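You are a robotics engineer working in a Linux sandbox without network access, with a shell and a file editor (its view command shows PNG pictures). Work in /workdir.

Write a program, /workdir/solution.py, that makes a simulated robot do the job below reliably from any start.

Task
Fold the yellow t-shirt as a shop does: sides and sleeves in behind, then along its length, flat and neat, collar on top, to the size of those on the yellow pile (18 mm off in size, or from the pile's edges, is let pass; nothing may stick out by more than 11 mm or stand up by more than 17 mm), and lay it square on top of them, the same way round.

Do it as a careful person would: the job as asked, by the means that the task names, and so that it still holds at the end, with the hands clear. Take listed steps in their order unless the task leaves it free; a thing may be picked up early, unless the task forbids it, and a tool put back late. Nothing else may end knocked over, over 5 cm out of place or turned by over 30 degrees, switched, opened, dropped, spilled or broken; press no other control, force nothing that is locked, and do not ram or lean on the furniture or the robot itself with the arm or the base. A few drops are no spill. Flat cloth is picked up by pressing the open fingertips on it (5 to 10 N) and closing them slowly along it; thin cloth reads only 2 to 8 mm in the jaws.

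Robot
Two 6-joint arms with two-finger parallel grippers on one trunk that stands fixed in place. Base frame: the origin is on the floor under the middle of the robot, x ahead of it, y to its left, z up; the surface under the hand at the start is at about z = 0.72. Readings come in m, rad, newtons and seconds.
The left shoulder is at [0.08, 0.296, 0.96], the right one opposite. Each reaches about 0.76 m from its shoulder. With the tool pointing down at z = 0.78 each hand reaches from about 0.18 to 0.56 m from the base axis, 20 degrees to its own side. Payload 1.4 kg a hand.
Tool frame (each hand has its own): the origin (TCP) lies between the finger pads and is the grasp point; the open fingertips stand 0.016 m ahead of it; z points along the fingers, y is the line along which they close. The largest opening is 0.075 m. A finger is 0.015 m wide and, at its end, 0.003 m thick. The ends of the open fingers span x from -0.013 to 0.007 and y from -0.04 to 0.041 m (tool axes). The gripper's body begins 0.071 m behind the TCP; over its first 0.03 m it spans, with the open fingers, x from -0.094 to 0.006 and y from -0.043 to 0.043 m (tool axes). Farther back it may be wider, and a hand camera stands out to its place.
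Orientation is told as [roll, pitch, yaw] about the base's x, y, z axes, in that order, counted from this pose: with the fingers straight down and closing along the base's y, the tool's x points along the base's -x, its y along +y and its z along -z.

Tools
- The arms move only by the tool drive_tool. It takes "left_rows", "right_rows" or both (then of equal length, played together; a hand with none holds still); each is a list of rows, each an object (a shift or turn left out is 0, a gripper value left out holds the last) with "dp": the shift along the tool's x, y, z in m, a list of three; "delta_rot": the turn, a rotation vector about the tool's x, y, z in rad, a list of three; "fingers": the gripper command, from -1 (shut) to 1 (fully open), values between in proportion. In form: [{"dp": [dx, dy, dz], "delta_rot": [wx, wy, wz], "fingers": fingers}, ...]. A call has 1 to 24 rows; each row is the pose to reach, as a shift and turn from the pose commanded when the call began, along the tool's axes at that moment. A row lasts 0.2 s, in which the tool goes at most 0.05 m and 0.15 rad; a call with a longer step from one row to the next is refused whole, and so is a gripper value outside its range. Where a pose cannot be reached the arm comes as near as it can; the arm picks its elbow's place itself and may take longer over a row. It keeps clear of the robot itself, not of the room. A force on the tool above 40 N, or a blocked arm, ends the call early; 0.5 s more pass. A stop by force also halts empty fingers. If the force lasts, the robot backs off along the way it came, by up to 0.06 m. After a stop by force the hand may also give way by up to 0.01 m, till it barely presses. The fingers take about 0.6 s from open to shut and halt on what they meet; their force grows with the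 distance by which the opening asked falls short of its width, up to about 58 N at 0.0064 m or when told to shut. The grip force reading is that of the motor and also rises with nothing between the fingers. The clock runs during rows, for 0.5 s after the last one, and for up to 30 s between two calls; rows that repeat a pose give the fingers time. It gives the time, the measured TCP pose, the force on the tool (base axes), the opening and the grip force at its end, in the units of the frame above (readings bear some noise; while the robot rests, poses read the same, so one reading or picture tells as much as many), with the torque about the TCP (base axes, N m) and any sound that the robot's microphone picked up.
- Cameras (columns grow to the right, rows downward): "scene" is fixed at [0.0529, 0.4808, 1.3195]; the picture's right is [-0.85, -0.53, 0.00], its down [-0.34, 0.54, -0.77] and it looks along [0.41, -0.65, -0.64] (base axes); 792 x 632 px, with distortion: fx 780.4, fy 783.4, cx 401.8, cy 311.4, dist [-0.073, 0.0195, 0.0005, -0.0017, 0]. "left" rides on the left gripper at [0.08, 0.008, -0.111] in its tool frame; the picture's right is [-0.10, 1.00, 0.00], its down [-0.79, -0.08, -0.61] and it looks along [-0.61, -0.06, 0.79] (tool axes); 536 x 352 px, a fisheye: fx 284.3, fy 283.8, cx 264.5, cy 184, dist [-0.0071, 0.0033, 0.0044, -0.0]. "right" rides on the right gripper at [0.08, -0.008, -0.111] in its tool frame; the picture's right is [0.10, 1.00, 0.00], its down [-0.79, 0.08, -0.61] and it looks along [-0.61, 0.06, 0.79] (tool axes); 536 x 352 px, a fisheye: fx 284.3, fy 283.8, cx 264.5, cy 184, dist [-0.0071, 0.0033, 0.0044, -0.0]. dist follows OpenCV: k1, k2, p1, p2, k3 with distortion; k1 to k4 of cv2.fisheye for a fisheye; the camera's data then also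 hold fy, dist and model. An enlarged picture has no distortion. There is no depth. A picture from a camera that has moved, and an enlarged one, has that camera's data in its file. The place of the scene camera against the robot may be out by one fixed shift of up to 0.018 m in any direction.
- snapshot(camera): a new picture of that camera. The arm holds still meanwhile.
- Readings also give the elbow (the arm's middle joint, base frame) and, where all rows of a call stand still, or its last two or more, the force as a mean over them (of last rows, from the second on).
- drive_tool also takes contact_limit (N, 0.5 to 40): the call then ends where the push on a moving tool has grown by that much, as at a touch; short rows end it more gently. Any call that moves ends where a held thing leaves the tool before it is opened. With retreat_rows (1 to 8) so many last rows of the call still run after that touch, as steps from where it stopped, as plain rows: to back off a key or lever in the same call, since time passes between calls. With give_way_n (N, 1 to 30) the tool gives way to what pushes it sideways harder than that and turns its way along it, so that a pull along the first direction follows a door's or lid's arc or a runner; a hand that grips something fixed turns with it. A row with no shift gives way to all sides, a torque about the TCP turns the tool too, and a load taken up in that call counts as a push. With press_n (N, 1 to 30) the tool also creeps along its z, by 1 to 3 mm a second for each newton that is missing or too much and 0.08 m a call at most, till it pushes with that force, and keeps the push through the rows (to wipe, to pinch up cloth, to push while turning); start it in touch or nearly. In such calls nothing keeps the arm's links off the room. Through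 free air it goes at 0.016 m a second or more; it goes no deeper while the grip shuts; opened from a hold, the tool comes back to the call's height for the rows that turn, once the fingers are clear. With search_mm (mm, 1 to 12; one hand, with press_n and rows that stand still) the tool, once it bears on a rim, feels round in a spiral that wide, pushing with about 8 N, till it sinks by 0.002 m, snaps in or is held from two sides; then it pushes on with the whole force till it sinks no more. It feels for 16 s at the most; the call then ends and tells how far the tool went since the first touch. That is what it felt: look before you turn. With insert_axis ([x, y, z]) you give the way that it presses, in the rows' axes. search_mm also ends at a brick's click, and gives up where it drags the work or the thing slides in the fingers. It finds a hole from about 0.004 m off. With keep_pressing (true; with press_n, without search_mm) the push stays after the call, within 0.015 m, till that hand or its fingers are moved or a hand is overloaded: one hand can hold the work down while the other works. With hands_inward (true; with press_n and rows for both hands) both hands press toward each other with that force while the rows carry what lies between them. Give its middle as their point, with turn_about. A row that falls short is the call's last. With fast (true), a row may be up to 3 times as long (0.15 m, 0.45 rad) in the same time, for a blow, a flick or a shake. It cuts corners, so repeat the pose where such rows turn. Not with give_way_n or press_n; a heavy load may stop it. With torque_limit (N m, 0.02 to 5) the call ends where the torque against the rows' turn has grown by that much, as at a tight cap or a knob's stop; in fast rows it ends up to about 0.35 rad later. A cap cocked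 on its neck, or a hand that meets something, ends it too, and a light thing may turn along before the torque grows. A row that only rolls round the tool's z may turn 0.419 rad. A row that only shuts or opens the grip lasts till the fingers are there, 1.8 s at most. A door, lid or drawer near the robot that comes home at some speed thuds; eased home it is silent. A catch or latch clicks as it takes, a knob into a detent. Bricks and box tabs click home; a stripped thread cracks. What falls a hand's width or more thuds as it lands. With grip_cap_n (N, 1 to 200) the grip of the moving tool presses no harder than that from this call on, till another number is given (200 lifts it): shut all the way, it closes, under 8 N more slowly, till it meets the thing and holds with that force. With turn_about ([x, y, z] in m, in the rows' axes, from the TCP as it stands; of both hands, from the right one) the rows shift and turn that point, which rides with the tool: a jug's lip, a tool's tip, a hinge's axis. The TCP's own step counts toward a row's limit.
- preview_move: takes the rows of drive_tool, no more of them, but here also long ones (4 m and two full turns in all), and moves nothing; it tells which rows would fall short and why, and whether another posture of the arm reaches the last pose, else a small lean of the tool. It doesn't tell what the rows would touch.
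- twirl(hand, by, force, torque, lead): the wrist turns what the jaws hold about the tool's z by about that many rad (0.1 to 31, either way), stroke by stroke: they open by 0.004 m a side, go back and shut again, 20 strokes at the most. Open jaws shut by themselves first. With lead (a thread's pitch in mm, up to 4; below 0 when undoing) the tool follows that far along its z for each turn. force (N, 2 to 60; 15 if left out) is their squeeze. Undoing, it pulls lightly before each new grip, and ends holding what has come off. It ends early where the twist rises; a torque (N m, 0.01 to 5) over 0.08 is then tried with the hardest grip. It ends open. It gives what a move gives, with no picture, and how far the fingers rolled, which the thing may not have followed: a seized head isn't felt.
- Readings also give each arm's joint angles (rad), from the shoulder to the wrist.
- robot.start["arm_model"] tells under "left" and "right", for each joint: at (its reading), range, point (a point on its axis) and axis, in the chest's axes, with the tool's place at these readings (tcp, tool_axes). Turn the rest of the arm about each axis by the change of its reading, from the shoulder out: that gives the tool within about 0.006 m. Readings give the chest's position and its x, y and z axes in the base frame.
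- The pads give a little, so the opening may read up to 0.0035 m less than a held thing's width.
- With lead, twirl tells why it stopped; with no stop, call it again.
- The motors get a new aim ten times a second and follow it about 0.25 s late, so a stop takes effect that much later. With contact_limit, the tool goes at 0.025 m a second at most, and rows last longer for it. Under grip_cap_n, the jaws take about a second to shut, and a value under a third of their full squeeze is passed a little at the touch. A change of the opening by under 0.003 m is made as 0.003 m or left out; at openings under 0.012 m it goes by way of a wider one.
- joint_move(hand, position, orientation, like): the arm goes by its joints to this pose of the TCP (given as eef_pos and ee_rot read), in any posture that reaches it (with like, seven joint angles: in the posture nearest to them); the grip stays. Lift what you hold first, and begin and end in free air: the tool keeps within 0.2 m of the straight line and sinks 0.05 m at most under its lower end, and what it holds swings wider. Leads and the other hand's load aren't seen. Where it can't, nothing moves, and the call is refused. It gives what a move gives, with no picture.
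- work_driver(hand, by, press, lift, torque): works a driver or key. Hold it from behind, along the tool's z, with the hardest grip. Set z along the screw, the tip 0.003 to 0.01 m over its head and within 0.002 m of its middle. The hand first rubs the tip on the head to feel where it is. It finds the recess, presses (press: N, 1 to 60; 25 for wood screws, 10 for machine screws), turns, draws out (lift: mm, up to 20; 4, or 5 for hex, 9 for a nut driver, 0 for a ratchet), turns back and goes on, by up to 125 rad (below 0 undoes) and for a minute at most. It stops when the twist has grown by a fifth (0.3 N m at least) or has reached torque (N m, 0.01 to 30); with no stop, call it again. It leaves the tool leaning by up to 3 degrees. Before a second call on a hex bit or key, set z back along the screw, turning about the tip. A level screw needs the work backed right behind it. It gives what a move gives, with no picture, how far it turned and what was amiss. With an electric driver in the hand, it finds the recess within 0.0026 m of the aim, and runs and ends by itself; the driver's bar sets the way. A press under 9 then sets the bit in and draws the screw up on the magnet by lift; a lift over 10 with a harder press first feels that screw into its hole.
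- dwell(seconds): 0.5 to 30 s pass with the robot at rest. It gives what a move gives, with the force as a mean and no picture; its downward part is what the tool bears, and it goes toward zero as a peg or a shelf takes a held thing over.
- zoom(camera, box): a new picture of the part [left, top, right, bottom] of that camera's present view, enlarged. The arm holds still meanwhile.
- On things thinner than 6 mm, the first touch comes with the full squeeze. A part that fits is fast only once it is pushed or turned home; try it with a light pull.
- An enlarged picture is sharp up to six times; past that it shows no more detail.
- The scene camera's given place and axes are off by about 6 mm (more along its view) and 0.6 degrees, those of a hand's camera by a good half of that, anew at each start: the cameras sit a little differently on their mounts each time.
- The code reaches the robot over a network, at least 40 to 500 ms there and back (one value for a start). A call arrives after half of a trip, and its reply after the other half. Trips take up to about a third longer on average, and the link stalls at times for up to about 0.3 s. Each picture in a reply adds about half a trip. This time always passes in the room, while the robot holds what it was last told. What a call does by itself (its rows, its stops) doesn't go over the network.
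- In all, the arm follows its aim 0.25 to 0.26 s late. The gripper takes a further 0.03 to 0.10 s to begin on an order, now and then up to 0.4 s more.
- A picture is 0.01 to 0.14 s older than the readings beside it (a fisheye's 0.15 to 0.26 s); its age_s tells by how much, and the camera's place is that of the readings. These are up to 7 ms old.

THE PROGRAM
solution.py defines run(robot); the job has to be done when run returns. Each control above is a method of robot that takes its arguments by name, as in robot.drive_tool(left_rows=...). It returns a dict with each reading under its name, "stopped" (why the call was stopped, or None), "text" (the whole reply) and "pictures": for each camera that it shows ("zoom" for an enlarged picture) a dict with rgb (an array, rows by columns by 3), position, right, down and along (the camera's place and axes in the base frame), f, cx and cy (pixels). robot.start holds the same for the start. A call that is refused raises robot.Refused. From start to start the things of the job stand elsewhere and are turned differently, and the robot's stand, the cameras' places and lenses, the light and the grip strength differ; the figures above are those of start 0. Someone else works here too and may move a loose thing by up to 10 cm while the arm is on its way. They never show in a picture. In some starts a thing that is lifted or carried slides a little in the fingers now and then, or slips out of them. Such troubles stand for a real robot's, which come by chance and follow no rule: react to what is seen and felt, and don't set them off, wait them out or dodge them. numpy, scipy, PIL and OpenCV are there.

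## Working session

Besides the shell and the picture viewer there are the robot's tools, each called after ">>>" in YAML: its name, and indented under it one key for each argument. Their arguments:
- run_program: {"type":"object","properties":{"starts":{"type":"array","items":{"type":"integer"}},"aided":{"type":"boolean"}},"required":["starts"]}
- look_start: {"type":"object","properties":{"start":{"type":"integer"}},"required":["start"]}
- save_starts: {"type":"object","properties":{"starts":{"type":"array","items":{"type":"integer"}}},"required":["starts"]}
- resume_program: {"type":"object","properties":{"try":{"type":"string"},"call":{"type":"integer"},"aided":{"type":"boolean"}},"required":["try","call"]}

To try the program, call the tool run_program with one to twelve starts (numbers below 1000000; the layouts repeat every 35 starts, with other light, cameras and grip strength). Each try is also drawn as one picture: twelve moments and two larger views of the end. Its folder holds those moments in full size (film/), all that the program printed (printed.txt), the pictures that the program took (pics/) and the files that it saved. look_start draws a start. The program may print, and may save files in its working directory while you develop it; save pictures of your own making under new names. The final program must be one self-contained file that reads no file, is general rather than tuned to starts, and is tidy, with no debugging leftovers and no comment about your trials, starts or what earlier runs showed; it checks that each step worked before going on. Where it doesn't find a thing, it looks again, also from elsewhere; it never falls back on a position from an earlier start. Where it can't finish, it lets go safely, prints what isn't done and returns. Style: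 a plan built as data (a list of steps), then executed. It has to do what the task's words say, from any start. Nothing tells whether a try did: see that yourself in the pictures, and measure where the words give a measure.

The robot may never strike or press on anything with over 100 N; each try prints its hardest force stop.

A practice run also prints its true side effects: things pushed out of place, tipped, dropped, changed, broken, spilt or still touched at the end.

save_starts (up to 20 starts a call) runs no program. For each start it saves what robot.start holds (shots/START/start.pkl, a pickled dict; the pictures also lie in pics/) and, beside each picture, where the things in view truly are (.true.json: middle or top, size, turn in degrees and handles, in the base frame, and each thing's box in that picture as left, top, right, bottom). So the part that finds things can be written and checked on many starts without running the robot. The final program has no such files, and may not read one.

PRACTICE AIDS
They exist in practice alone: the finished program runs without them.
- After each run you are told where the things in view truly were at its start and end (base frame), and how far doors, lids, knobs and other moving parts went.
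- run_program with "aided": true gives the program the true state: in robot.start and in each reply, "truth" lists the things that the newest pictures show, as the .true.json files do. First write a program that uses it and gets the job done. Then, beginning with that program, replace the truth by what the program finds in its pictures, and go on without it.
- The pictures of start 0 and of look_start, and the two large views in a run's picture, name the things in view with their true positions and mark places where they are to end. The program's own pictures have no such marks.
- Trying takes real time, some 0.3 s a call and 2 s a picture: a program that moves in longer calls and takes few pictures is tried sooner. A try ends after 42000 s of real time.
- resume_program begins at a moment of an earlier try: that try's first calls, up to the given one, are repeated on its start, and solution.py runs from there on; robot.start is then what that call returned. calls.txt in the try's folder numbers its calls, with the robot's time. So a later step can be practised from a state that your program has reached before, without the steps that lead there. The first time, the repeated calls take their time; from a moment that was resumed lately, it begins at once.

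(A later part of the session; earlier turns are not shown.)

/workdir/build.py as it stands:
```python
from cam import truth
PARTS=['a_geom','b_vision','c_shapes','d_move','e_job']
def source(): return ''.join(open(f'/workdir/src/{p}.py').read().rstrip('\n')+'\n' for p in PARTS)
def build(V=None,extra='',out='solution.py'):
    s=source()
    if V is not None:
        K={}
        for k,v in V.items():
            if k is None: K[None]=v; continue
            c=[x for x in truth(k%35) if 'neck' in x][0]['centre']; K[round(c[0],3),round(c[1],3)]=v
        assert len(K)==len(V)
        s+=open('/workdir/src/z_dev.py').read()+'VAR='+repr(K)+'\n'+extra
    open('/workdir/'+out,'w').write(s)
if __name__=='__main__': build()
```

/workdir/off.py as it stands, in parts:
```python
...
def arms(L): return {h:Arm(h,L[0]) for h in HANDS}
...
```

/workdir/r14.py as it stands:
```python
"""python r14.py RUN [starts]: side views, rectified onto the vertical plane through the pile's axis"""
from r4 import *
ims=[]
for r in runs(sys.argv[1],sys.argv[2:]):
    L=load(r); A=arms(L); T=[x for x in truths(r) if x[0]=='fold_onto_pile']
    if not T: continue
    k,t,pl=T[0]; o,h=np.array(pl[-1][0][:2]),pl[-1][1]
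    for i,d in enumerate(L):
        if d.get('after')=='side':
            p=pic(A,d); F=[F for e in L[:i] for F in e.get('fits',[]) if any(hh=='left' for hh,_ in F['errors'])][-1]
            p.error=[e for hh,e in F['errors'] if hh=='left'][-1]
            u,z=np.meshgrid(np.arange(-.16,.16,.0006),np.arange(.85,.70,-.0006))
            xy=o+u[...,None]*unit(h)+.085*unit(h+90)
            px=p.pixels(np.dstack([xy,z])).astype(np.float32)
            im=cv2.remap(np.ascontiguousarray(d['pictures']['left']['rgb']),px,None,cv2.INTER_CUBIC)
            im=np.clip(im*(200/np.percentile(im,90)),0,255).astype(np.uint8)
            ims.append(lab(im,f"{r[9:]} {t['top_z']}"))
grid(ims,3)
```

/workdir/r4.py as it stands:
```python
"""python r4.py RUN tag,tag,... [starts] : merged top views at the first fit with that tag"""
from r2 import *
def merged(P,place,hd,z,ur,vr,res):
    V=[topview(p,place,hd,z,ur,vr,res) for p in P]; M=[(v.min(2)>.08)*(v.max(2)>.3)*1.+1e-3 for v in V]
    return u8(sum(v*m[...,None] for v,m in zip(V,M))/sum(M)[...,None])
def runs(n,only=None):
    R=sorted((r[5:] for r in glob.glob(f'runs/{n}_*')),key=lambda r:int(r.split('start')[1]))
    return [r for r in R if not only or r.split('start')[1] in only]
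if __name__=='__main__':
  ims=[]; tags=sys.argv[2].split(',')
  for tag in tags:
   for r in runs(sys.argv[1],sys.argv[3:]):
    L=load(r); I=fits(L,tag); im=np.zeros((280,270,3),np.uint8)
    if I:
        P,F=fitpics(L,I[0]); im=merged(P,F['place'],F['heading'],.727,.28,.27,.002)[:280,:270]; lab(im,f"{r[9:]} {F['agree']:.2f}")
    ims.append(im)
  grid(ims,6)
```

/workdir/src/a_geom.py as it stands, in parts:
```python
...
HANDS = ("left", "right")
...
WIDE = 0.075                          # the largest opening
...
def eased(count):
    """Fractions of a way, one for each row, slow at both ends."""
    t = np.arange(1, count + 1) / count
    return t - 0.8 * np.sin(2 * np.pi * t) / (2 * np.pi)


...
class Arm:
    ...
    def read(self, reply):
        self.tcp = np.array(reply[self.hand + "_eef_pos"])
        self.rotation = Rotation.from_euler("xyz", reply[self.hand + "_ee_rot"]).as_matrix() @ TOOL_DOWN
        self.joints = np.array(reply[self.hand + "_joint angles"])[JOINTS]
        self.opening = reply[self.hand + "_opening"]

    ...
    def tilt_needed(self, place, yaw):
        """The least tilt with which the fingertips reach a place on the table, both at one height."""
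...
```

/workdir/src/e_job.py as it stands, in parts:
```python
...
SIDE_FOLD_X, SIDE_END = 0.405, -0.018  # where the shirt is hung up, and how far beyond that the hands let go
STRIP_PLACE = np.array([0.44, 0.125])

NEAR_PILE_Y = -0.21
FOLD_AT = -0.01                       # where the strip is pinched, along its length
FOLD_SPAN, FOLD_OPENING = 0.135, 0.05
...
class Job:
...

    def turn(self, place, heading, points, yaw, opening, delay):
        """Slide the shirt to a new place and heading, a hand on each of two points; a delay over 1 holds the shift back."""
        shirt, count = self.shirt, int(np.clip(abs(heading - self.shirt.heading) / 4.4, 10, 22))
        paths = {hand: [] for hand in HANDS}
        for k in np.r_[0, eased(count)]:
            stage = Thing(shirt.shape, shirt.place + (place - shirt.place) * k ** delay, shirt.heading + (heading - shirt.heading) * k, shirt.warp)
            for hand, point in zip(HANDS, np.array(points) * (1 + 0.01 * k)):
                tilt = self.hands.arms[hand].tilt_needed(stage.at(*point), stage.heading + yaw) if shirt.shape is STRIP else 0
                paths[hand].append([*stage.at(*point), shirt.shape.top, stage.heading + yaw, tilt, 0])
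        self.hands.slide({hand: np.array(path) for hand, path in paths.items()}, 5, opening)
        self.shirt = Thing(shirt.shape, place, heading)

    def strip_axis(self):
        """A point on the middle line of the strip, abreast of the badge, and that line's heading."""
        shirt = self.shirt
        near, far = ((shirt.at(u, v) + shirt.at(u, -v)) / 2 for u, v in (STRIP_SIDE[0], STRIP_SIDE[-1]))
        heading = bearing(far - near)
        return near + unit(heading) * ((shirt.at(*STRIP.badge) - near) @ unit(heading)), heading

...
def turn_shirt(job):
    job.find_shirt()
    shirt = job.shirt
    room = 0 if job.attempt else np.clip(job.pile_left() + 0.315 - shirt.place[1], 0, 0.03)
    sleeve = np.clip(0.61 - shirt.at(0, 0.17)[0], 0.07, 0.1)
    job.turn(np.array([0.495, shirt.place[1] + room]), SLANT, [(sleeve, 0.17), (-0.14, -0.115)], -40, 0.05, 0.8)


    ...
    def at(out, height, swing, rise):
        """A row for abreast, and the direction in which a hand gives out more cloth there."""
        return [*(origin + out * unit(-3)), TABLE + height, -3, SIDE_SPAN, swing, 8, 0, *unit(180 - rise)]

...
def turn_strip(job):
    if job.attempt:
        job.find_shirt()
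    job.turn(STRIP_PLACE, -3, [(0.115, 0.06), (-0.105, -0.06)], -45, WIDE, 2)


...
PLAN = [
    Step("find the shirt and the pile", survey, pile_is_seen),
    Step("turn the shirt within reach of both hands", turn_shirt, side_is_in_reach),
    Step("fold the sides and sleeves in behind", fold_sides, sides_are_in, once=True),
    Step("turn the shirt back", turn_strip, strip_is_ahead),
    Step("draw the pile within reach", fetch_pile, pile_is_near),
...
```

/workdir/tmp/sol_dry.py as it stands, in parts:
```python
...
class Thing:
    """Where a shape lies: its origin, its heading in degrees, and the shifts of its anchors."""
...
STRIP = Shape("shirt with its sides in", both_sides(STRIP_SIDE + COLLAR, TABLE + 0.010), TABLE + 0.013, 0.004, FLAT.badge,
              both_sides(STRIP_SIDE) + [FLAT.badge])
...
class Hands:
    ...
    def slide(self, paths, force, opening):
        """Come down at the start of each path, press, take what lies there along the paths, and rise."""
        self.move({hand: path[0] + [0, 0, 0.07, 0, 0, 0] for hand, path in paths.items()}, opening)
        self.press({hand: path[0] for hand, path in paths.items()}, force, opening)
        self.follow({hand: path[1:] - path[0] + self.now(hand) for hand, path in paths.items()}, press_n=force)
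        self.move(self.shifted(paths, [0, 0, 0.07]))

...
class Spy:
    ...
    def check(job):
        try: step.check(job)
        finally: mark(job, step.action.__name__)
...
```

View /workdir/v/m.jpg

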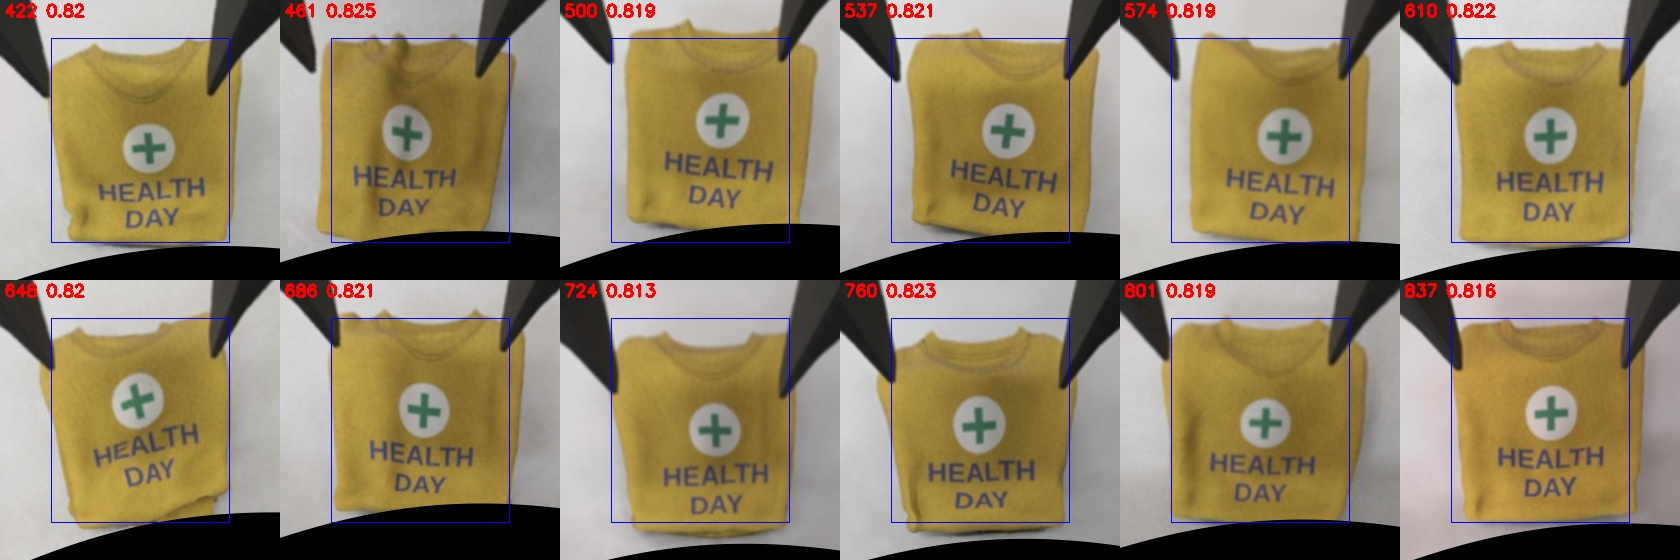

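```bash
cd /workdir; python r19.py 028 030; grep -h "^VAR" runs/028_*/log.txt | sort | uniq -c; ls runs | grep -E '^02[5-9]' | cut -c1-3 | uniq -c
```

```text
028    3 | l jaw 7.0 6.3 u   -1 v   62>  58 z   9>  8 F 15.7>14.7 lean  0.2 | r jaw 6.7 3.4 u   -2 v  -57> -50 z  10> 10 F 13.3>15.1 lean -0.8 dt 6.7
028    4 | l jaw 7.1 6.8 u  -10 v   75>  72 z  12> 13 F 15.6>13.5 lean  0.5 | r jaw 7.5 6.8 u   -8 v  -64> -58 z  14> 14 F 13.9>13.9 lean -0.5 dt 6.5
028    5 | l jaw 7.0 6.4 u  -18 v   62>  57 z  11> 11 F 12.3>14.2 lean  0.2 | r jaw 7.2 6.7 u  -14 v  -41> -35 z   6>  5 F 11.6>15.1 lean -0.6 dt 6.7
028    7 | l jaw 6.7 6.3 u   -6 v   78>  75 z  10> 10 F 16.5>13.7 lean  0.7 | r jaw 7.0 6.7 u   -2 v  -60> -54 z  11> 10 F 14.8>14.4 lean -0.9 dt 6.6
028    8 | l jaw 7.2 6.8 u   -2 v   80>  77 z   7>  7 F 14.2>13.5 lean  0.3 | r jaw 6.6 4.8 u   -2 v  -60> -54 z  10> 10 F 15.5>13.8 lean -0.5 dt 6.6
028    9 | l jaw 7.0 6.5 u    2 v   51>  46 z  12> 12 F 17.0>13.9 lean  0.5 | r jaw 6.3 4.7 u    4 v  -68> -61 z   9>  9 F 12.0>13.8 lean -1.2 dt 6.5
028   13 | l jaw 8.2 7.2 u   -4 v   52>  49 z   9> 10 F 14.6>12.5 lean  0.6 | r jaw 7.2 6.7 u   -1 v  -48> -42 z   6>  5 F 11.1>15.3 lean -0.8 dt 6.6
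028   16 | l jaw 7.2 6.9 u   -9 v   73>  70 z   9>  9 F 14.0>13.7 lean  0.4 | r jaw 7.2 6.6 u   -4 v  -63> -56 z   5>  4 F 13.5>15.3 lean -0.4 dt 6.6
028   26 | l jaw 8.0 7.3 u  -19 v   56>  52 z   6>  6 F 13.8>15.1 lean -0.1 | r jaw 7.1 6.3 u  -14 v  -64> -57 z   9>  9 F 12.5>13.9 lean -0.9 dt 7.6
028   29 | l jaw 7.1 6.5 u    6 v   56>  51 z  10> 11 F 14.9>14.7 lean  0.2 | r jaw 6.8 6.5 u   10 v  -47> -39 z   6>  5 F 11.1>14.9 lean -1.0 dt 6.5
028   30 | l jaw 6.8 6.5 u   -5 v   58>  54 z  12> 12 F 13.9>14.4 lean  0.2 | r jaw 7.7 7.1 u   -5 v  -41> -34 z  11> 11 F 12.4>14.6 lean -0.2 dt 6.6
028   34 | l jaw 7.2 6.8 u    9 v   57>  53 z   7>  7 F 17.4>13.8 lean  0.3 | r jaw 7.2 6.4 u    7 v  -63> -57 z   9>  9 F 13.5>13.5 lean -0.5 dt 6.6
030  422 | l jaw 6.8 6.0 u   -4 v   75>  71 z  10> 11 F 14.3>13.4 lean  0.3 | r jaw 6.8 6.2 u   -4 v  -58> -52 z  11> 11 F 13.8>15.0 lean -0.7 dt 7.2
030  461 | l jaw 7.1 6.6 u    5 v   67>  64 z   6>  6 F 18.7>14.0 lean -0.0 | r jaw 6.6 4.6 u    2 v  -66> -60 z  12> 12 F 14.8>13.9 lean -0.8 dt 6.9
030  500 | l jaw 7.1 6.5 u   -3 v   71>  68 z  10> 10 F 13.9>14.2 lean  0.8 | r jaw 7.5 6.8 u    1 v  -62> -56 z   7>  6 F 13.0>14.2 lean -0.4 dt 7.1
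030  537 | l jaw 7.3 6.7 u   -2 v   67>  65 z  10> 10 F 15.4>13.2 lean  0.9 | r jaw 7.0 6.5 u   -2 v  -65> -59 z   7>  7 F 13.2>14.8 lean -0.4 dt 7.0
030  574 | l jaw 7.3 6.9 u   -2 v   65>  61 z  11> 12 F 14.8>13.6 lean  0.8 | r jaw 6.6 4.8 u    0 v  -66> -60 z  13> 12 F 11.4>13.1 lean -0.9 dt 6.5
030  610 | l jaw 6.5 6.0 u   -5 v   71>  67 z  10> 10 F 16.3>12.9 lean  0.6 | r jaw 4.8 4.6 u   -6 v  -63> -56 z  12> 12 F 12.9>14.3 lean -0.9 dt 3.3
030  648 | l jaw 7.0 6.2 u  -16 v   72>  68 z   9>  9 F 17.2>12.9 lean  0.2 | r jaw 6.7 6.5 u  -24 v  -60> -55 z  10> 10 F 14.3>13.5 lean -0.5 dt 7.1
030  686 | l jaw 6.4 6.1 u   13 v   59>  55 z  11> 11 F 18.0>14.2 lean  0.5 | r jaw 8.0 7.0 u   15 v  -72> -67 z  13> 13 F 13.3>14.6 lean -1.1 dt 6.4
030  724 | l jaw 7.7 7.1 u  -19 v   76>  73 z   5>  5 F 13.1>15.0 lean  0.5 | r jaw 7.5 6.8 u  -18 v  -57> -52 z   3>  3 F 11.1>14.8 lean -0.3 dt 6.6
030  760 | l jaw 6.4 6.1 u   -9 v   63>  59 z  12> 12 F 16.2>14.8 lean  0.8 | r jaw 4.9 4.6 u  -15 v  -71> -65 z   3>  3 F 14.6>14.3 lean -0.6 dt 3.0
030  801 | l jaw 7.6 6.9 u   -0 v   66>  63 z  12> 12 F 16.9>14.5 lean  0.7 | r jaw 5.1 4.6 u   -3 v  -65> -59 z   8>  7 F 12.9>13.5 lean -0.8 dt 6.5
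030  837 | l jaw 6.9 6.4 u   -3 v   70>  67 z  10> 10 F 15.1>14.2 lean  0.5 | r jaw 6.2 4.8 u   -0 v  -62> -55 z   9>  9 F 13.6>13.2 lean -0.5 dt 6.9
      1 VAR {'FOLD_SPAN': 0.11, 'FOLD_TILT': 31, 'HANG_TILT': 20, 'SIDE_PINCHES': [(0.208, 0.1), (-0.2185, 0.106)]}
      1 VAR {'FOLD_SPAN': 0.11, 'FOLD_TILT': 31, 'HANG_TILT': 20, 'SIDE_PINCHES': [(0.208, 0.104), (-0.2185, 0.108)]}
      1 VAR {'FOLD_SPAN': 0.11, 'FOLD_TILT': 31, 'HANG_TILT': 30, 'SIDE_PINCHES': [(0.208, 0.1), (-0.2185, 0.106)]}
      1 VAR {'FOLD_SPAN': 0.11, 'FOLD_TILT': 31, 'HANG_TILT': 30, 'SIDE_PINCHES': [(0.208, 0.104), (-0.2185, 0.108)]}
      1 VAR {'FOLD_SPAN': 0.125, 'FOLD_TILT': 27, 'HANG_TILT': 20, 'SIDE_PINCHES': [(0.208, 0.1), (-0.2185, 0.106)]}
      1 VAR {'FOLD_SPAN': 0.125, 'FOLD_TILT': 27, 'HANG_TILT': 20, 'SIDE_PINCHES': [(0.208, 0.104), (-0.2185, 0.108)]}
      1 VAR {'FOLD_SPAN': 0.125, 'FOLD_TILT': 27, 'HANG_TILT': 30, 'SIDE_PINCHES': [(0.208, 0.1), (-0.2185, 0.106)]}
      1 VAR {'FOLD_SPAN': 0.125, 'FOLD_TILT': 27, 'HANG_TILT': 30, 'SIDE_PINCHES': [(0.208, 0.104), (-0.2185, 0.108)]}
      1 VAR {'FOLD_SPAN': 0.14, 'FOLD_TILT': 23, 'HANG_TILT': 20, 'SIDE_PINCHES': [(0.208, 0.1), (-0.2185, 0.106)]}
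      1 VAR {'FOLD_SPAN': 0.14, 'FOLD_TILT': 23, 'HANG_TILT': 20, 'SIDE_PINCHES': [(0.208, 0.104), (-0.2185, 0.108)]}
      1 VAR {'FOLD_SPAN': 0.14, 'FOLD_TILT': 23, 'HANG_TILT': 30, 'SIDE_PINCHES': [(0.208, 0.1), (-0.2185, 0.106)]}
      1 VAR {'FOLD_SPAN': 0.14, 'FOLD_TILT': 23, 'HANG_TILT': 30, 'SIDE_PINCHES': [(0.208, 0.104), (-0.2185, 0.108)]}
      1 025
      6 026
     12 027
     12 028
      6 029
```

```bash
cd /workdir; python r14.py 030; grep -h "TRUTH fold_onto_pile" runs/030_start422/log.txt
```

```text
TRUTH fold_onto_pile ({'name': 'yellow t-shirt', 'centre': [0.381, -0.223, 0.794], 'corners': [[0.277, -0.318, 0.799], [0.501, -0.322, 0.81], [0.472, -0.094, 0.785], [0.268, -0.132, 0.8]], 'top_z': 0.82, 'own_corners': [[0.486, -0.194, 0.79], [0.492, -0.278, 0.787], [0.448, -0.185, 0.793], [0.434, -0.247, 0.797]], 'lies_open': 0.28, 'neck': [0.498, -0.212, 0.785]}, [([0.397, -0.214, 0.73], 1.0), ([0.406, -0.217, 0.751], 3.0), ([0.391, -0.215, 0.772], 2.0)])
```

View /workdir/v/m.jpg

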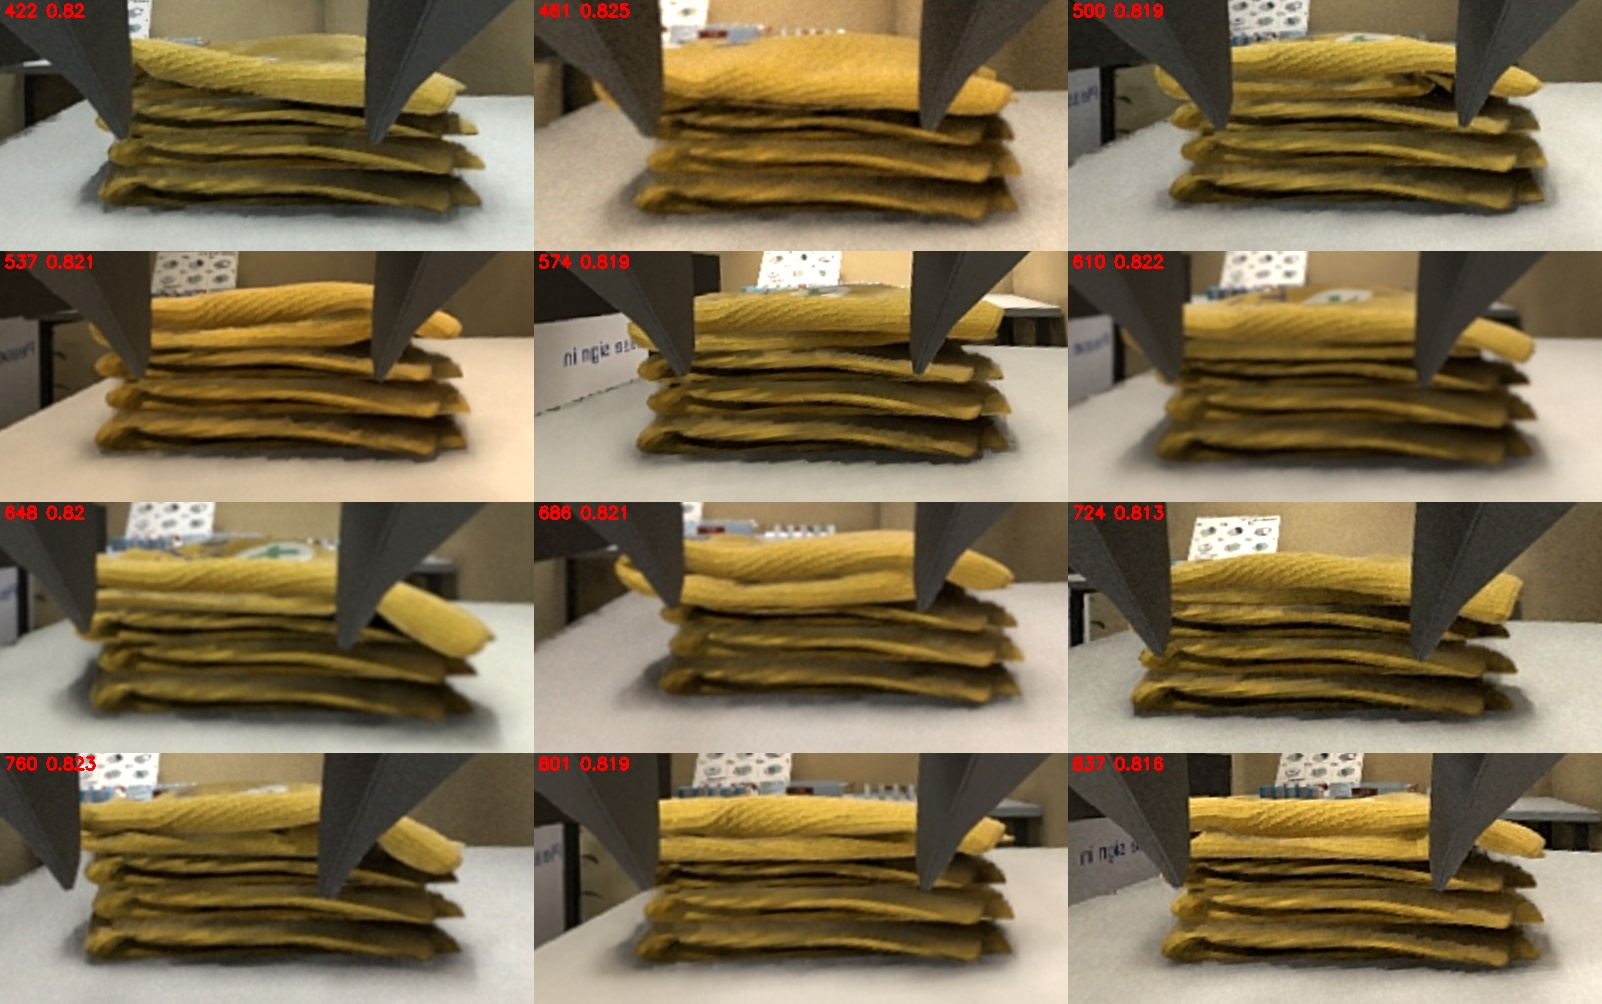

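```bash
cd /workdir; python - <<'EOF'
p='src/e_job.py'; s=open(p).read()
old=s[s.index('    def turn(self, place, heading, points, yaw, opening, delay):'):s.index('    def strip_axis(self):')]
new='''    def turn(self, place, heading, touches, opening, delay):
        """Slide the shirt to a new place and heading, with a touch (u, v, yaw) for each hand; a delay over 1 holds the shift back."""
        shirt, count = self.shirt, int(np.clip(abs(heading - self.shirt.heading) / 4.4, 10, 22))
        paths = {hand: [] for hand in HANDS}
        for k in np.r_[0, eased(count)]:
            stage = Thing(shirt.shape, shirt.place + (place - shirt.place) * k ** delay, shirt.heading + (heading - shirt.heading) * k, shirt.warp)
            for hand, (u, v, yaw) in zip(HANDS, touches):
                point = stage.at(u * (1 + TAUT * k), v * (1 + TAUT * k))
                tilt = self.hands.arms[hand].tilt_needed(point, stage.heading + yaw) if shirt.shape is STRIP else 0
                paths[hand].append([*point, shirt.shape.top, stage.heading + yaw, tilt, 0])
        self.hands.slide({hand: np.array(path) for hand, path in paths.items()}, 5, opening)
        self.shirt = Thing(shirt.shape, place, heading)

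'''
s=s.replace(old,new)
s=s.replace("[(sleeve, 0.17), (-0.14, -0.115)], -40, 0.05, 0.8)","[(sleeve, 0.17, -40), (-0.14, -0.115, -40)], 0.05, 0.8)")
s=s.replace("job.turn(STRIP_PLACE, -3, [(0.115, 0.06), (-0.105, -0.06)], -45, WIDE, 2)","job.turn(STRIP_PLACE, -3, STRIP_TOUCHES, WIDE, 2)")
s=s.replace("STRIP_PLACE = np.array([0.44, 0.125])\n","STRIP_PLACE = np.array([0.44, 0.125])\nSTRIP_TOUCHES = [(0.115, 0.05, -45), (-0.12, 0.015, -10)]  # the right hand has a fingertip over each folded side\nTAUT = 0.015                          # how much the hands draw apart while they slide the shirt\n")
open(p,'w').write(s)
EOF
cat > mk17.py <<'EOF'
from build import *
V={5:dict(STRIP_TOUCHES=[(0.115,0.05,-45),(-0.12,0.015,-10)]),13:dict(STRIP_TOUCHES=[(0.115,0.05,-45),(-0.12,0.035,-25)]),7:dict(STRIP_TOUCHES=[(0.115,0.05,-45),(-0.135,0.015,0)]),16:dict(STRIP_TOUCHES=[(0.115,0.03,-45),(-0.12,0.05,-45)])}
build(V,open('src/x_ghost.py').read()+"    PLAN[4:]=[]\n")
EOF
python -c "import d3; d3.check({5:{}})" | tail -5; python mk17.py
```

```text
5 5 clock 156 cpu 3.9 []
```

>>> run_program:
  starts: [5,13,7,16]
  aided: true

```text
start 5: the program ran to its end; ended at 71 s after 47 calls; force stops 0; side effects: none; picture: runs/031_start5/film.png
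truly, at the start (base frame, m): yellow t-shirt middle [0.42, -0.006, 0.722], its own corners (two of the hem, then the upper outer ends) [[0.163, 0.18, 0.722], [0.158, -0.185, 0.723], [0.543, -0.282, 0.723], [0.551, 0.266, 0.723]], the middle of its top edge [0.644, -0.01, 0.722], 100% lying open; folded yellow t-shirt middle [0.328, -0.399, 0.772], turned -76.0 degrees; folded yellow t-shirt middle [0.34, -0.393, 0.751], turned -75.0 degrees; folded yellow t-shirt middle [0.333, -0.389, 0.73], turned -78.0 degrees; red tape gun middle [0.364, 0.464, 0.749], turned 10.0 degrees
truly, at the end (base frame, m): yellow t-shirt middle [0.42, -0.006, 0.722], its own corners (two of the hem, then the upper outer ends) [[0.163, 0.18, 0.722], [0.158, -0.185, 0.723], [0.543, -0.282, 0.723], [0.551, 0.266, 0.723]], the middle of its top edge [0.644, -0.01, 0.722], 100% lying open; red tape gun middle [0.364, 0.464, 0.749], turned 10.0 degrees; folded yellow t-shirt middle [0.328, -0.399, 0.772], turned -76.0 degrees; folded yellow t-shirt middle [0.34, -0.393, 0.751], turned -75.0 degrees; folded yellow t-shirt middle [0.333, -0.389, 0.73], turned -78.0 degrees

start 13: the program ran to its end; ended at 72 s after 48 calls; force stops 0; side effects: none; picture: runs/031_start13/film.png
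truly, at the start (base frame, m): yellow t-shirt middle [0.471, -0.071, 0.722], its own corners (two of the hem, then the upper outer ends) [[0.222, 0.126, 0.722], [0.202, -0.239, 0.723], [0.583, -0.352, 0.723], [0.612, 0.196, 0.723]], the middle of its top edge [0.695, -0.083, 0.722], 100% lying open; folded yellow t-shirt middle [0.343, -0.514, 0.772], turned -76.0 degrees; folded yellow t-shirt middle [0.355, -0.508, 0.751], turned -75.0 degrees; folded yellow t-shirt middle [0.348, -0.504, 0.73], turned -77.0 degrees; red tape gun middle [0.364, 0.364, 0.749], turned 10.0 degrees
truly, at the end (base frame, m): yellow t-shirt middle [0.471, -0.071, 0.722], its own corners (two of the hem, then the upper outer ends) [[0.222, 0.126, 0.722], [0.202, -0.239, 0.723], [0.583, -0.352, 0.723], [0.612, 0.196, 0.723]], the middle of its top edge [0.695, -0.083, 0.722], 100% lying open; red tape gun middle [0.364, 0.364, 0.749], turned 10.0 degrees; brown carton right wall middle [0.34, 0.595, 0.724], turned to 2.0 degrees (shut 90.0, open 0.0); brown carton right bottom flap middle [0.258, 0.595, 0.724], turned to -0.0 degrees (shut 90.0, open 0.0); brown carton right top flap middle [0.423, 0.595, 0.724], turned to -0.0 degrees (shut 90.0, open 0.0); brown carton back wall middle [0.34, 0.63, 0.731], turned to 178.0 degrees (shut 90.0, open 0.0); brown carton back bottom flap middle [0.254, 0.63, 0.731], turned to 0.0 degrees (shut 90.0, open 0.0); brown carton back top flap middle [0.427, 0.63, 0.731], turned to 0.0 degrees (shut 90.0, open 0.0)
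truly, parts that move: brown carton right wall turns from 90 (shut) to 0 (open) degrees: 2 at the start, 2 to 2 on the way, 2 at the end; brown carton right top flap turns from 90 (shut) to 0 (open) degrees: -0 at the start, -0 to -0 on the way, -0 at the end; brown carton right bottom flap turns from 90 (shut) to 0 (open) degrees: -0 at the start, -0 to -0 on the way, -0 at the end; brown carton back wall turns from 90 (shut) to 0 (open) degrees: 178 at the start, 178 to 178 on the way, 178 at the end; brown carton back top flap turns from 90 (shut) to 0 (open) degrees: 0 at the start, 0 to 0 on the way, 0 at the end; brown carton back bottom flap turns from 90 (shut) to 0 (open) degrees: 0 at the start, 0 to 0 on the way, 0 at the end

start 7: the program ran to its end; ended at 69 s after 47 calls; force stops 0; side effects: none; picture: runs/031_start7/film.png
truly, at the start (base frame, m): yellow t-shirt middle [0.52, 0.118, 0.722], its own corners (two of the hem, then the upper outer ends) [[0.272, 0.316, 0.722], [0.25, -0.048, 0.723], [0.63, -0.163, 0.722], [0.663, 0.385, 0.723]], the middle of its top edge [0.744, 0.105, 0.722], 100% lying open; folded yellow t-shirt middle [0.405, -0.291, 0.772], turned -96.0 degrees; folded yellow t-shirt middle [0.414, -0.297, 0.751], turned -95.0 degrees; folded yellow t-shirt middle [0.408, -0.293, 0.73], turned -98.0 degrees; red tape gun middle [0.414, 0.564, 0.749], turned 10.0 degrees
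truly, at the end (base frame, m): yellow t-shirt middle [0.52, 0.118, 0.722], its own corners (two of the hem, then the upper outer ends) [[0.272, 0.316, 0.722], [0.25, -0.048, 0.723], [0.63, -0.163, 0.722], [0.663, 0.385, 0.723]], the middle of its top edge [0.744, 0.105, 0.722], 100% lying open; folded yellow t-shirt middle [0.405, -0.291, 0.772], turned -96.0 degrees; folded yellow t-shirt middle [0.414, -0.297, 0.751], turned -95.0 degrees; folded yellow t-shirt middle [0.408, -0.293, 0.73], turned -98.0 degrees; red tape gun middle [0.414, 0.564, 0.749], turned 10.0 degrees
truly, parts that move: brown carton right top flap turns from 90 (shut) to 0 (open) degrees: -0 at the start, -0 to -0 on the way, -0 at the end

start 16: the program ran to its end; ended at 70 s after 50 calls; force stops 0; side effects: none; picture: runs/031_start16/film.png
truly, at the start (base frame, m): yellow t-shirt middle [0.458, 0.095, 0.722], its own corners (two of the hem, then the upper outer ends) [[0.199, 0.278, 0.722], [0.198, -0.087, 0.723], [0.584, -0.18, 0.722], [0.585, 0.369, 0.723]], the middle of its top edge [0.682, 0.095, 0.722], 100% lying open; folded yellow t-shirt middle [0.355, -0.312, 0.772], turned -74.0 degrees; folded yellow t-shirt middle [0.367, -0.307, 0.751], turned -73.0 degrees; folded yellow t-shirt middle [0.36, -0.302, 0.73], turned -75.0 degrees; red tape gun middle [0.364, 0.564, 0.749], turned 10.0 degrees
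truly, at the end (base frame, m): yellow t-shirt middle [0.458, 0.095, 0.722], its own corners (two of the hem, then the upper outer ends) [[0.199, 0.278, 0.722], [0.198, -0.087, 0.723], [0.584, -0.18, 0.722], [0.585, 0.369, 0.723]], the middle of its top edge [0.682, 0.095, 0.722], 100% lying open; red tape gun middle [0.364, 0.564, 0.749], turned 10.0 degrees
```

```bash
cd /workdir; for s in 5 13 7 16; do echo == $s; grep -A12 "PREV turn_strip" runs/031_start$s/log.txt | grep -v "^ *[lr] \[.*xxxx" | cut -c1-330 | grep -E "PREV|follow|off|TROUBLE|>>" | head -24; done
```

```text
== 5
PREV turn_strip/turn/slide/move/follow every row is in reach
24 turn_strip/turn/slide/move/follow/follow 14 t=57.5 real=172 
      l [0.4307 0.1434 0.8034] off [-3.3  0.6  0.4] F [-3.3, 0.5, 0.5] 0.075
      r [ 0.4588 -0.0927  0.8026] off [-1.9  0.6 -0.4] F [4.7, 3.4, -0.7] 0.0748
PREV turn_strip/turn/slide/<lambda>/move/follow every row is in reach
25 turn_strip/turn/slide/<lambda>/move/follow/follow 5 t=59.3 real=179 
      l [0.4354 0.1427 0.7575] off [ 1.4 -0.1  0.5] F [-2.4, -0.3, 1.3] 0.075
      r [ 0.4602 -0.0938  0.7585] off [-0.6 -0.5  1.5] F [0.3, 0.1, 1.6] 0.0748
PREV turn_strip/turn/slide/follow right hand would fall short: row 17, 18 (row 17: the arm would meet the other arm; short by 0.011 m and 0.052 rad; another posture of the arm reaches the last pose)
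26 turn_strip/turn/slide/follow/follow 22 t=64.0 real=194 
      l [0.5616 0.1726 0.758 ] off [1.  3.1 0.5] F [0.8, 1.8, 0.5] 0.075
      r [0.3255 0.1118 0.7574] off [  6.9 -34.2  -1. ] F [-2.1, -7.3, -0.4] 0.0748
    >> left hand out of reach, approached as far as the arm can: row 19 (row 19: the arm would meet the other arm; short by 0.001 m and 0.07 rad)
    >> right hand out of reach, approached as far as the arm can: row 19 (row 19: the arm would meet the other arm; short by 0.013 m and 0.052 rad)
    >> the right forearm leant on something, up to 8 N
27 turn_strip/turn/slide/follow/follow 2 t=65.1 real=197 
      r [0.3284 0.08   0.7561] off [  9.8 -66.1  -2.3] F [5.3, 6.4, -1.3] 0.0748
    >> the right forearm leant on something, up to 8 N
TROUBLE the right hand does not get where it should
PREV turn_strip/turn/slide/move/follow every row is in reach
28 turn_strip/turn/slide/move/follow/follow 6 t=67.1 real=204 
      l [0.5596 0.1703 0.8263] off [-1.1  0.9 -1.6] F [7.0, -2.4, 0.3] 0.075
      r [0.3289 0.0802 0.8237] off [ 0.6  0.2 -2.4] F [-1.9, -1.9, -1.2] 0.0748
PREV strip_is_ahead/find_shirt/find/move/follow every row is in reach
== 13
PREV turn_strip/turn/slide/move/follow every row is in reach
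24 turn_strip/turn/slide/move/follow/follow 14 t=57.1 real=169 
      l [0.4334 0.0947 0.804 ] off [-0.5  0.9  1. ] F [-1.0, 0.4, 0.7] 0.0749
      r [ 0.4393 -0.1397  0.8029] off [-1.5  2.  -0.1] F [-2.9, -1.1, -0.3] 0.0749
PREV turn_strip/turn/slide/<lambda>/move/follow every row is in reach
25 turn_strip/turn/slide/<lambda>/move/follow/follow 5 t=58.8 real=175 
      l [0.4349 0.0949 0.7577] off [1.  1.1 0.7] F [0.3, -0.1, 1.0] 0.0749
      r [ 0.4395 -0.1412  0.7579] off [-1.2  0.4  0.9] F [-1.7, -0.6, 0.1] 0.0749
PREV turn_strip/turn/slide/follow right hand would fall short: row 17, 18 (row 17: the arm would meet the other arm; short by 0.013 m and 0.052 rad; no clear posture reaches the last pose from here; it does with the tool turned by [0.105, 0.244, 0.017] rad about the base axes)
26 turn_strip/turn/slide/follow/follow 24 t=63.7 real=191 
      l [0.5606 0.1641 0.7574] off [ 0.4 -6.5 -0.3] F [-0.9, 2.3, 0.5] 0.0749
      r [0.3265 0.1293 0.7569] off [  7.4 -37.9  -1. ] F [-2.5, -6.4, -1.0] 0.0749
    >> right hand out of reach, approached as far as the arm can: row 20 (row 20: the arm would meet the other arm; short by 0.011 m and 0.035 rad)
    >> the left forearm leant on something, up to 6 N
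27 turn_strip/turn/slide/follow/follow 3 t=64.7 real=194 
      l [0.5607 0.1647 0.7586] off [ 0.4 -6.   0.9] F [-7.3, 4.1, 1.9] 0.0749
      r [0.3265 0.1293 0.757 ] off [  7.4 -37.9  -0.9] F [-1.1, -6.3, -0.3] 0.0749
    >> right hand out of reach, approached as far as the arm can: row 1 (row 1: the arm would meet the other arm; short by 0.004 m and 0.14 rad)
    >> the left forearm leant on something, up to 7 N
28 turn_strip/turn/slide/follow/follow 2 t=65.9 real=199 
      r [0.3307 0.0928 0.7553] off [ 11.7 -74.4  -2.6] F [4.8, 5.3, -1.8] 0.0749
PREV turn_strip/turn/slide/move/follow right hand would fall short: row 4, 5 (row 4: the arm would meet the other arm; short by 0.011 m and 0.0 rad; no clear posture reaches the last pose from here; it does with the tool turned by [0.192, -0.087, 0.157] rad about the base axes)
29 turn_strip/turn/slide/move/follow/follow 9 t=68.2 real=205 
      l [0.5571 0.1644 0.8188] off [-1.   0.1 -6.2] F [-2.1, 0.8, -1.1] 0.0749
== 7
PREV turn_strip/turn/slide/move/follow every row is in reach
24 turn_strip/turn/slide/move/follow/follow 16 t=56.4 real=177 
      l [0.433  0.2228 0.8056] off [-0.9  0.6  2.6] F [-2.0, -0.1, -0.4] 0.0747
      r [ 0.4621 -0.0279  0.8059] off [1.9 1.  2.9] F [-6.9, -5.5, 0.4] 0.0751
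PREV turn_strip/turn/slide/<lambda>/move/follow every row is in reach
25 turn_strip/turn/slide/<lambda>/move/follow/follow 5 t=58.2 real=184 
      l [0.4354 0.222  0.7565] off [ 1.5 -0.2 -0.5] F [-2.7, 0.8, 0.2] 0.0747
      r [ 0.4582 -0.0287  0.7542] off [-2.   0.2 -2.8] F [-3.2, -1.6, -1.0] 0.0751
PREV turn_strip/turn/slide/follow left hand would fall short: row 17, 18, 19 (row 17: the arm would meet the other arm; short by 0.004 m and 0.052 rad; another posture of the arm reaches the last pose) right hand would fall short: row 18 (row 18: the arm would meet the other arm; short by 0.006 m and 0.035 rad; another posture o
26 turn_strip/turn/slide/follow/follow 21 t=62.7 real=202 
      l [0.5605 0.1823 0.7572] off [-0.2 12.9  0.2] F [-1.0, 0.7, 0.5] 0.0747
      r [0.308  0.1263 0.7577] off [  6.  -21.3   0.7] F [-3.0, -5.5, 0.2] 0.0751
    >> left hand out of reach, approached as far as the arm can: row 18 (row 18: the arm would meet the other arm; short by 0.005 m and 0.052 rad)
    >> right hand out of reach, approached as far as the arm can: row 18 (row 18: the arm would meet the other arm; short by 0.008 m and 0.07 rad)
    >> the right forearm leant on something, up to 4 N
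PREV turn_strip/turn/slide/move/follow right hand would fall short: row 1, 2, 3, 4, 5 (row 1: the arm would meet the other arm; short by 0.006 m and 0.14 rad; no clear posture reaches the last pose from here; it does with the tool turned by [0.384, 0.349, 0.035] rad about the base axes)
27 turn_strip/turn/slide/move/follow/follow 6 t=63.7 real=207 
      l [0.5605 0.1822 0.7572] off [  0.   -0.1 -70. ] F [-1.2, 0.3, -0.4] 0.0747
      r [0.3081 0.1264 0.7577] off [  0.1   0.1 -70. ] F [-2.3, -4.3, 0.2] 0.0751
    >> left hand out of reach, approached as far as the arm can: row 1 (row 1: the arm would meet the other arm; short by 0.003 m and 0.07 rad)
    >> right hand out of reach, approached as far as the arm can: row 1 (row 1: the arm would meet the other arm; short by 0.003 m and 0.07 rad)
28 turn_strip/turn/slide/move/follow/follow 3 t=64.5 real=210 
      l [0.5605 0.1822 0.7572] off [  0.   -0.1 -70. ] F [-1.0, 0.3, -0.3] 0.0747
    >> left hand out of reach, approached as far as the arm can: row 1 (row 1: the arm would meet the other arm; short by 0.016 m and 0.0 rad)
== 16
PREV turn_strip/turn/slide/move/follow every row is in reach
24 turn_strip/turn/slide/move/follow/follow 14 t=56.5 real=180 
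      l [0.4523 0.2278 0.8038] off [-1.7 -0.5  0.8] F [-4.9, 0.7, -0.3] 0.075
      r [ 0.4237 -0.0059  0.8038] off [-2.1 -0.1  0.8] F [-1.1, -0.8, 1.0] 0.0747
PREV turn_strip/turn/slide/<lambda>/move/follow every row is in reach
25 turn_strip/turn/slide/<lambda>/move/follow/follow 5 t=58.5 real=186 
      l [0.4557 0.2288 0.7567] off [ 1.8  0.4 -0.3] F [-0.7, 0.3, 1.0] 0.075
      r [ 0.426  -0.0051  0.7546] off [ 0.3  0.7 -2.4] F [7.6, 6.6, -1.2] 0.0747
  ORI right turn_strip/turn/slide/follow/_aims 15 [  0.32   0.18   0.75 -48.    39.     0.  ]
PREV turn_strip/turn/slide/follow left hand would fall short: row 17, 18 (row 17: the arm would meet the other arm; short by 0.005 m and 0.052 rad; another posture of the arm reaches the last pose) right hand would fall short: row 15, 16, 17 (row 15: the arm would meet the other arm; short by 0.006 m and 0.052 rad; another postu
  ORI right turn_strip/turn/slide/follow/follow/<genexpr>/_aims 15 [  0.32   0.18   0.76 -48.    39.     0.  ]
26 turn_strip/turn/slide/follow/follow 24 t=62.9 real=206 
      l [0.5657 0.1845 0.7588] off [ 5.7 34.8  1.8] F [-6.8, 7.7, 1.0] 0.075
      r [0.3244 0.141  0.7574] off [  3.1 -41.8   0.4] F [-5.1, -10.5, -1.8] 0.0747
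    >> left hand out of reach, approached as far as the arm can: row 17 (row 17: the arm would meet the other arm; short by 0.005 m and 0.052 rad)
    >> right hand out of reach, approached as far as the arm can: row 17 (row 17: the arm would meet the other arm; short by 0.011 m and 0.07 rad)
    >> the left forearm leant on something, up to 24 N
27 turn_strip/turn/slide/follow/follow 2 t=63.9 real=210 
      l [0.5656 0.1835 0.7587] off [ 5.6 33.8  1.7] F [-5.6, 7.5, 1.1] 0.075
      r [0.3249 0.1465 0.7572] off [  3.6 -36.3   0.2] F [2.0, -2.2, -0.2] 0.0747
    >> left hand out of reach, approached as far as the arm can: row 2 (row 2: the arm would meet the other arm; short by 0.004 m and 0.035 rad)
    >> the right forearm leant on something, up to 23 N
PREV turn_strip/turn/slide/move/follow right hand would fall short: row 1, 2, 3, 4, 5 (row 1: the arm would meet the other arm; short by 0.001 m and 0.087 rad; no clear posture reaches the last pose from here; it does with the tool turned by [0.227, 0.017, 0.14] rad about the base axes)
  ORI right turn_strip/turn/slide/move/follow/follow/<genexpr>/_aims 11 [  0.32   0.15   0.83 -48.    39.     0.  ]
```

```bash
cd /workdir; python - <<'EOF'
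p='src/e_job.py'; s=open(p).read()
old=s[s.index('    def turn(self, place, heading, touches, opening, delay):'):s.index('    def strip_axis(self):')]
new='''    def turn(self, place, heading, touches, opening, delay):
        """Slide the shirt to a new place and heading; a delay over 1 holds the shift back.

        Each hand has a touch: its u, v and yaw on the shirt, and the tilt that it takes on the way."""
        shirt, count = self.shirt, int(np.clip(abs(heading - self.shirt.heading) / 4.4, 10, 22))
        paths = {hand: [] for hand in HANDS}
        for k in np.r_[0, eased(count)]:
            stage = Thing(shirt.shape, shirt.place + (place - shirt.place) * k ** delay, shirt.heading + (heading - shirt.heading) * k, shirt.warp)
            for hand, (u, v, yaw, tilt) in zip(HANDS, touches):
                point = stage.at(u * (1 + TAUT * k), v * (1 + TAUT * k))
                needed = self.hands.arms[hand].tilt_needed(point, stage.heading + yaw) if shirt.shape is STRIP else 0
                paths[hand].append([*point, shirt.shape.top, stage.heading + yaw, max(needed, tilt * k), 0])
        self.hands.slide({hand: np.array(path) for hand, path in paths.items()}, 5, opening)
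        self.shirt = Thing(shirt.shape, place, heading)

'''
s=s.replace(old,new)
s=s.replace("[(sleeve, 0.17, -40), (-0.14, -0.115, -40)]","[(sleeve, 0.17, -40, 0), (-0.14, -0.115, -40, 0)]")
s=s.replace("STRIP_TOUCHES = [(0.115, 0.05, -45), (-0.12, 0.015, -10)]  # the right hand has a fingertip over each folded side","STRIP_TOUCHES = [(0.115, 0.06, -45, 0), (-0.115, -0.02, 30, 18)]      # each holds the fold that trails in the turn")
open(p,'w').write(s)
EOF
cat > mk17.py <<'EOF'
from build import *
Lf=(0.115,0.06,-45,0)
V={5:dict(STRIP_TOUCHES=[Lf,(-0.115,-0.02,30,18)]),13:dict(STRIP_TOUCHES=[Lf,(-0.115,0.01,30,18)]),7:dict(STRIP_TOUCHES=[Lf,(-0.115,0.01,40,22)]),16:dict(STRIP_TOUCHES=[Lf,(-0.115,-0.02,15,18)])}
build(V,open('src/x_ghost.py').read()+"    PLAN[4:]=[]\n")
EOF
python mk17.py
```

```text
(no output)
```

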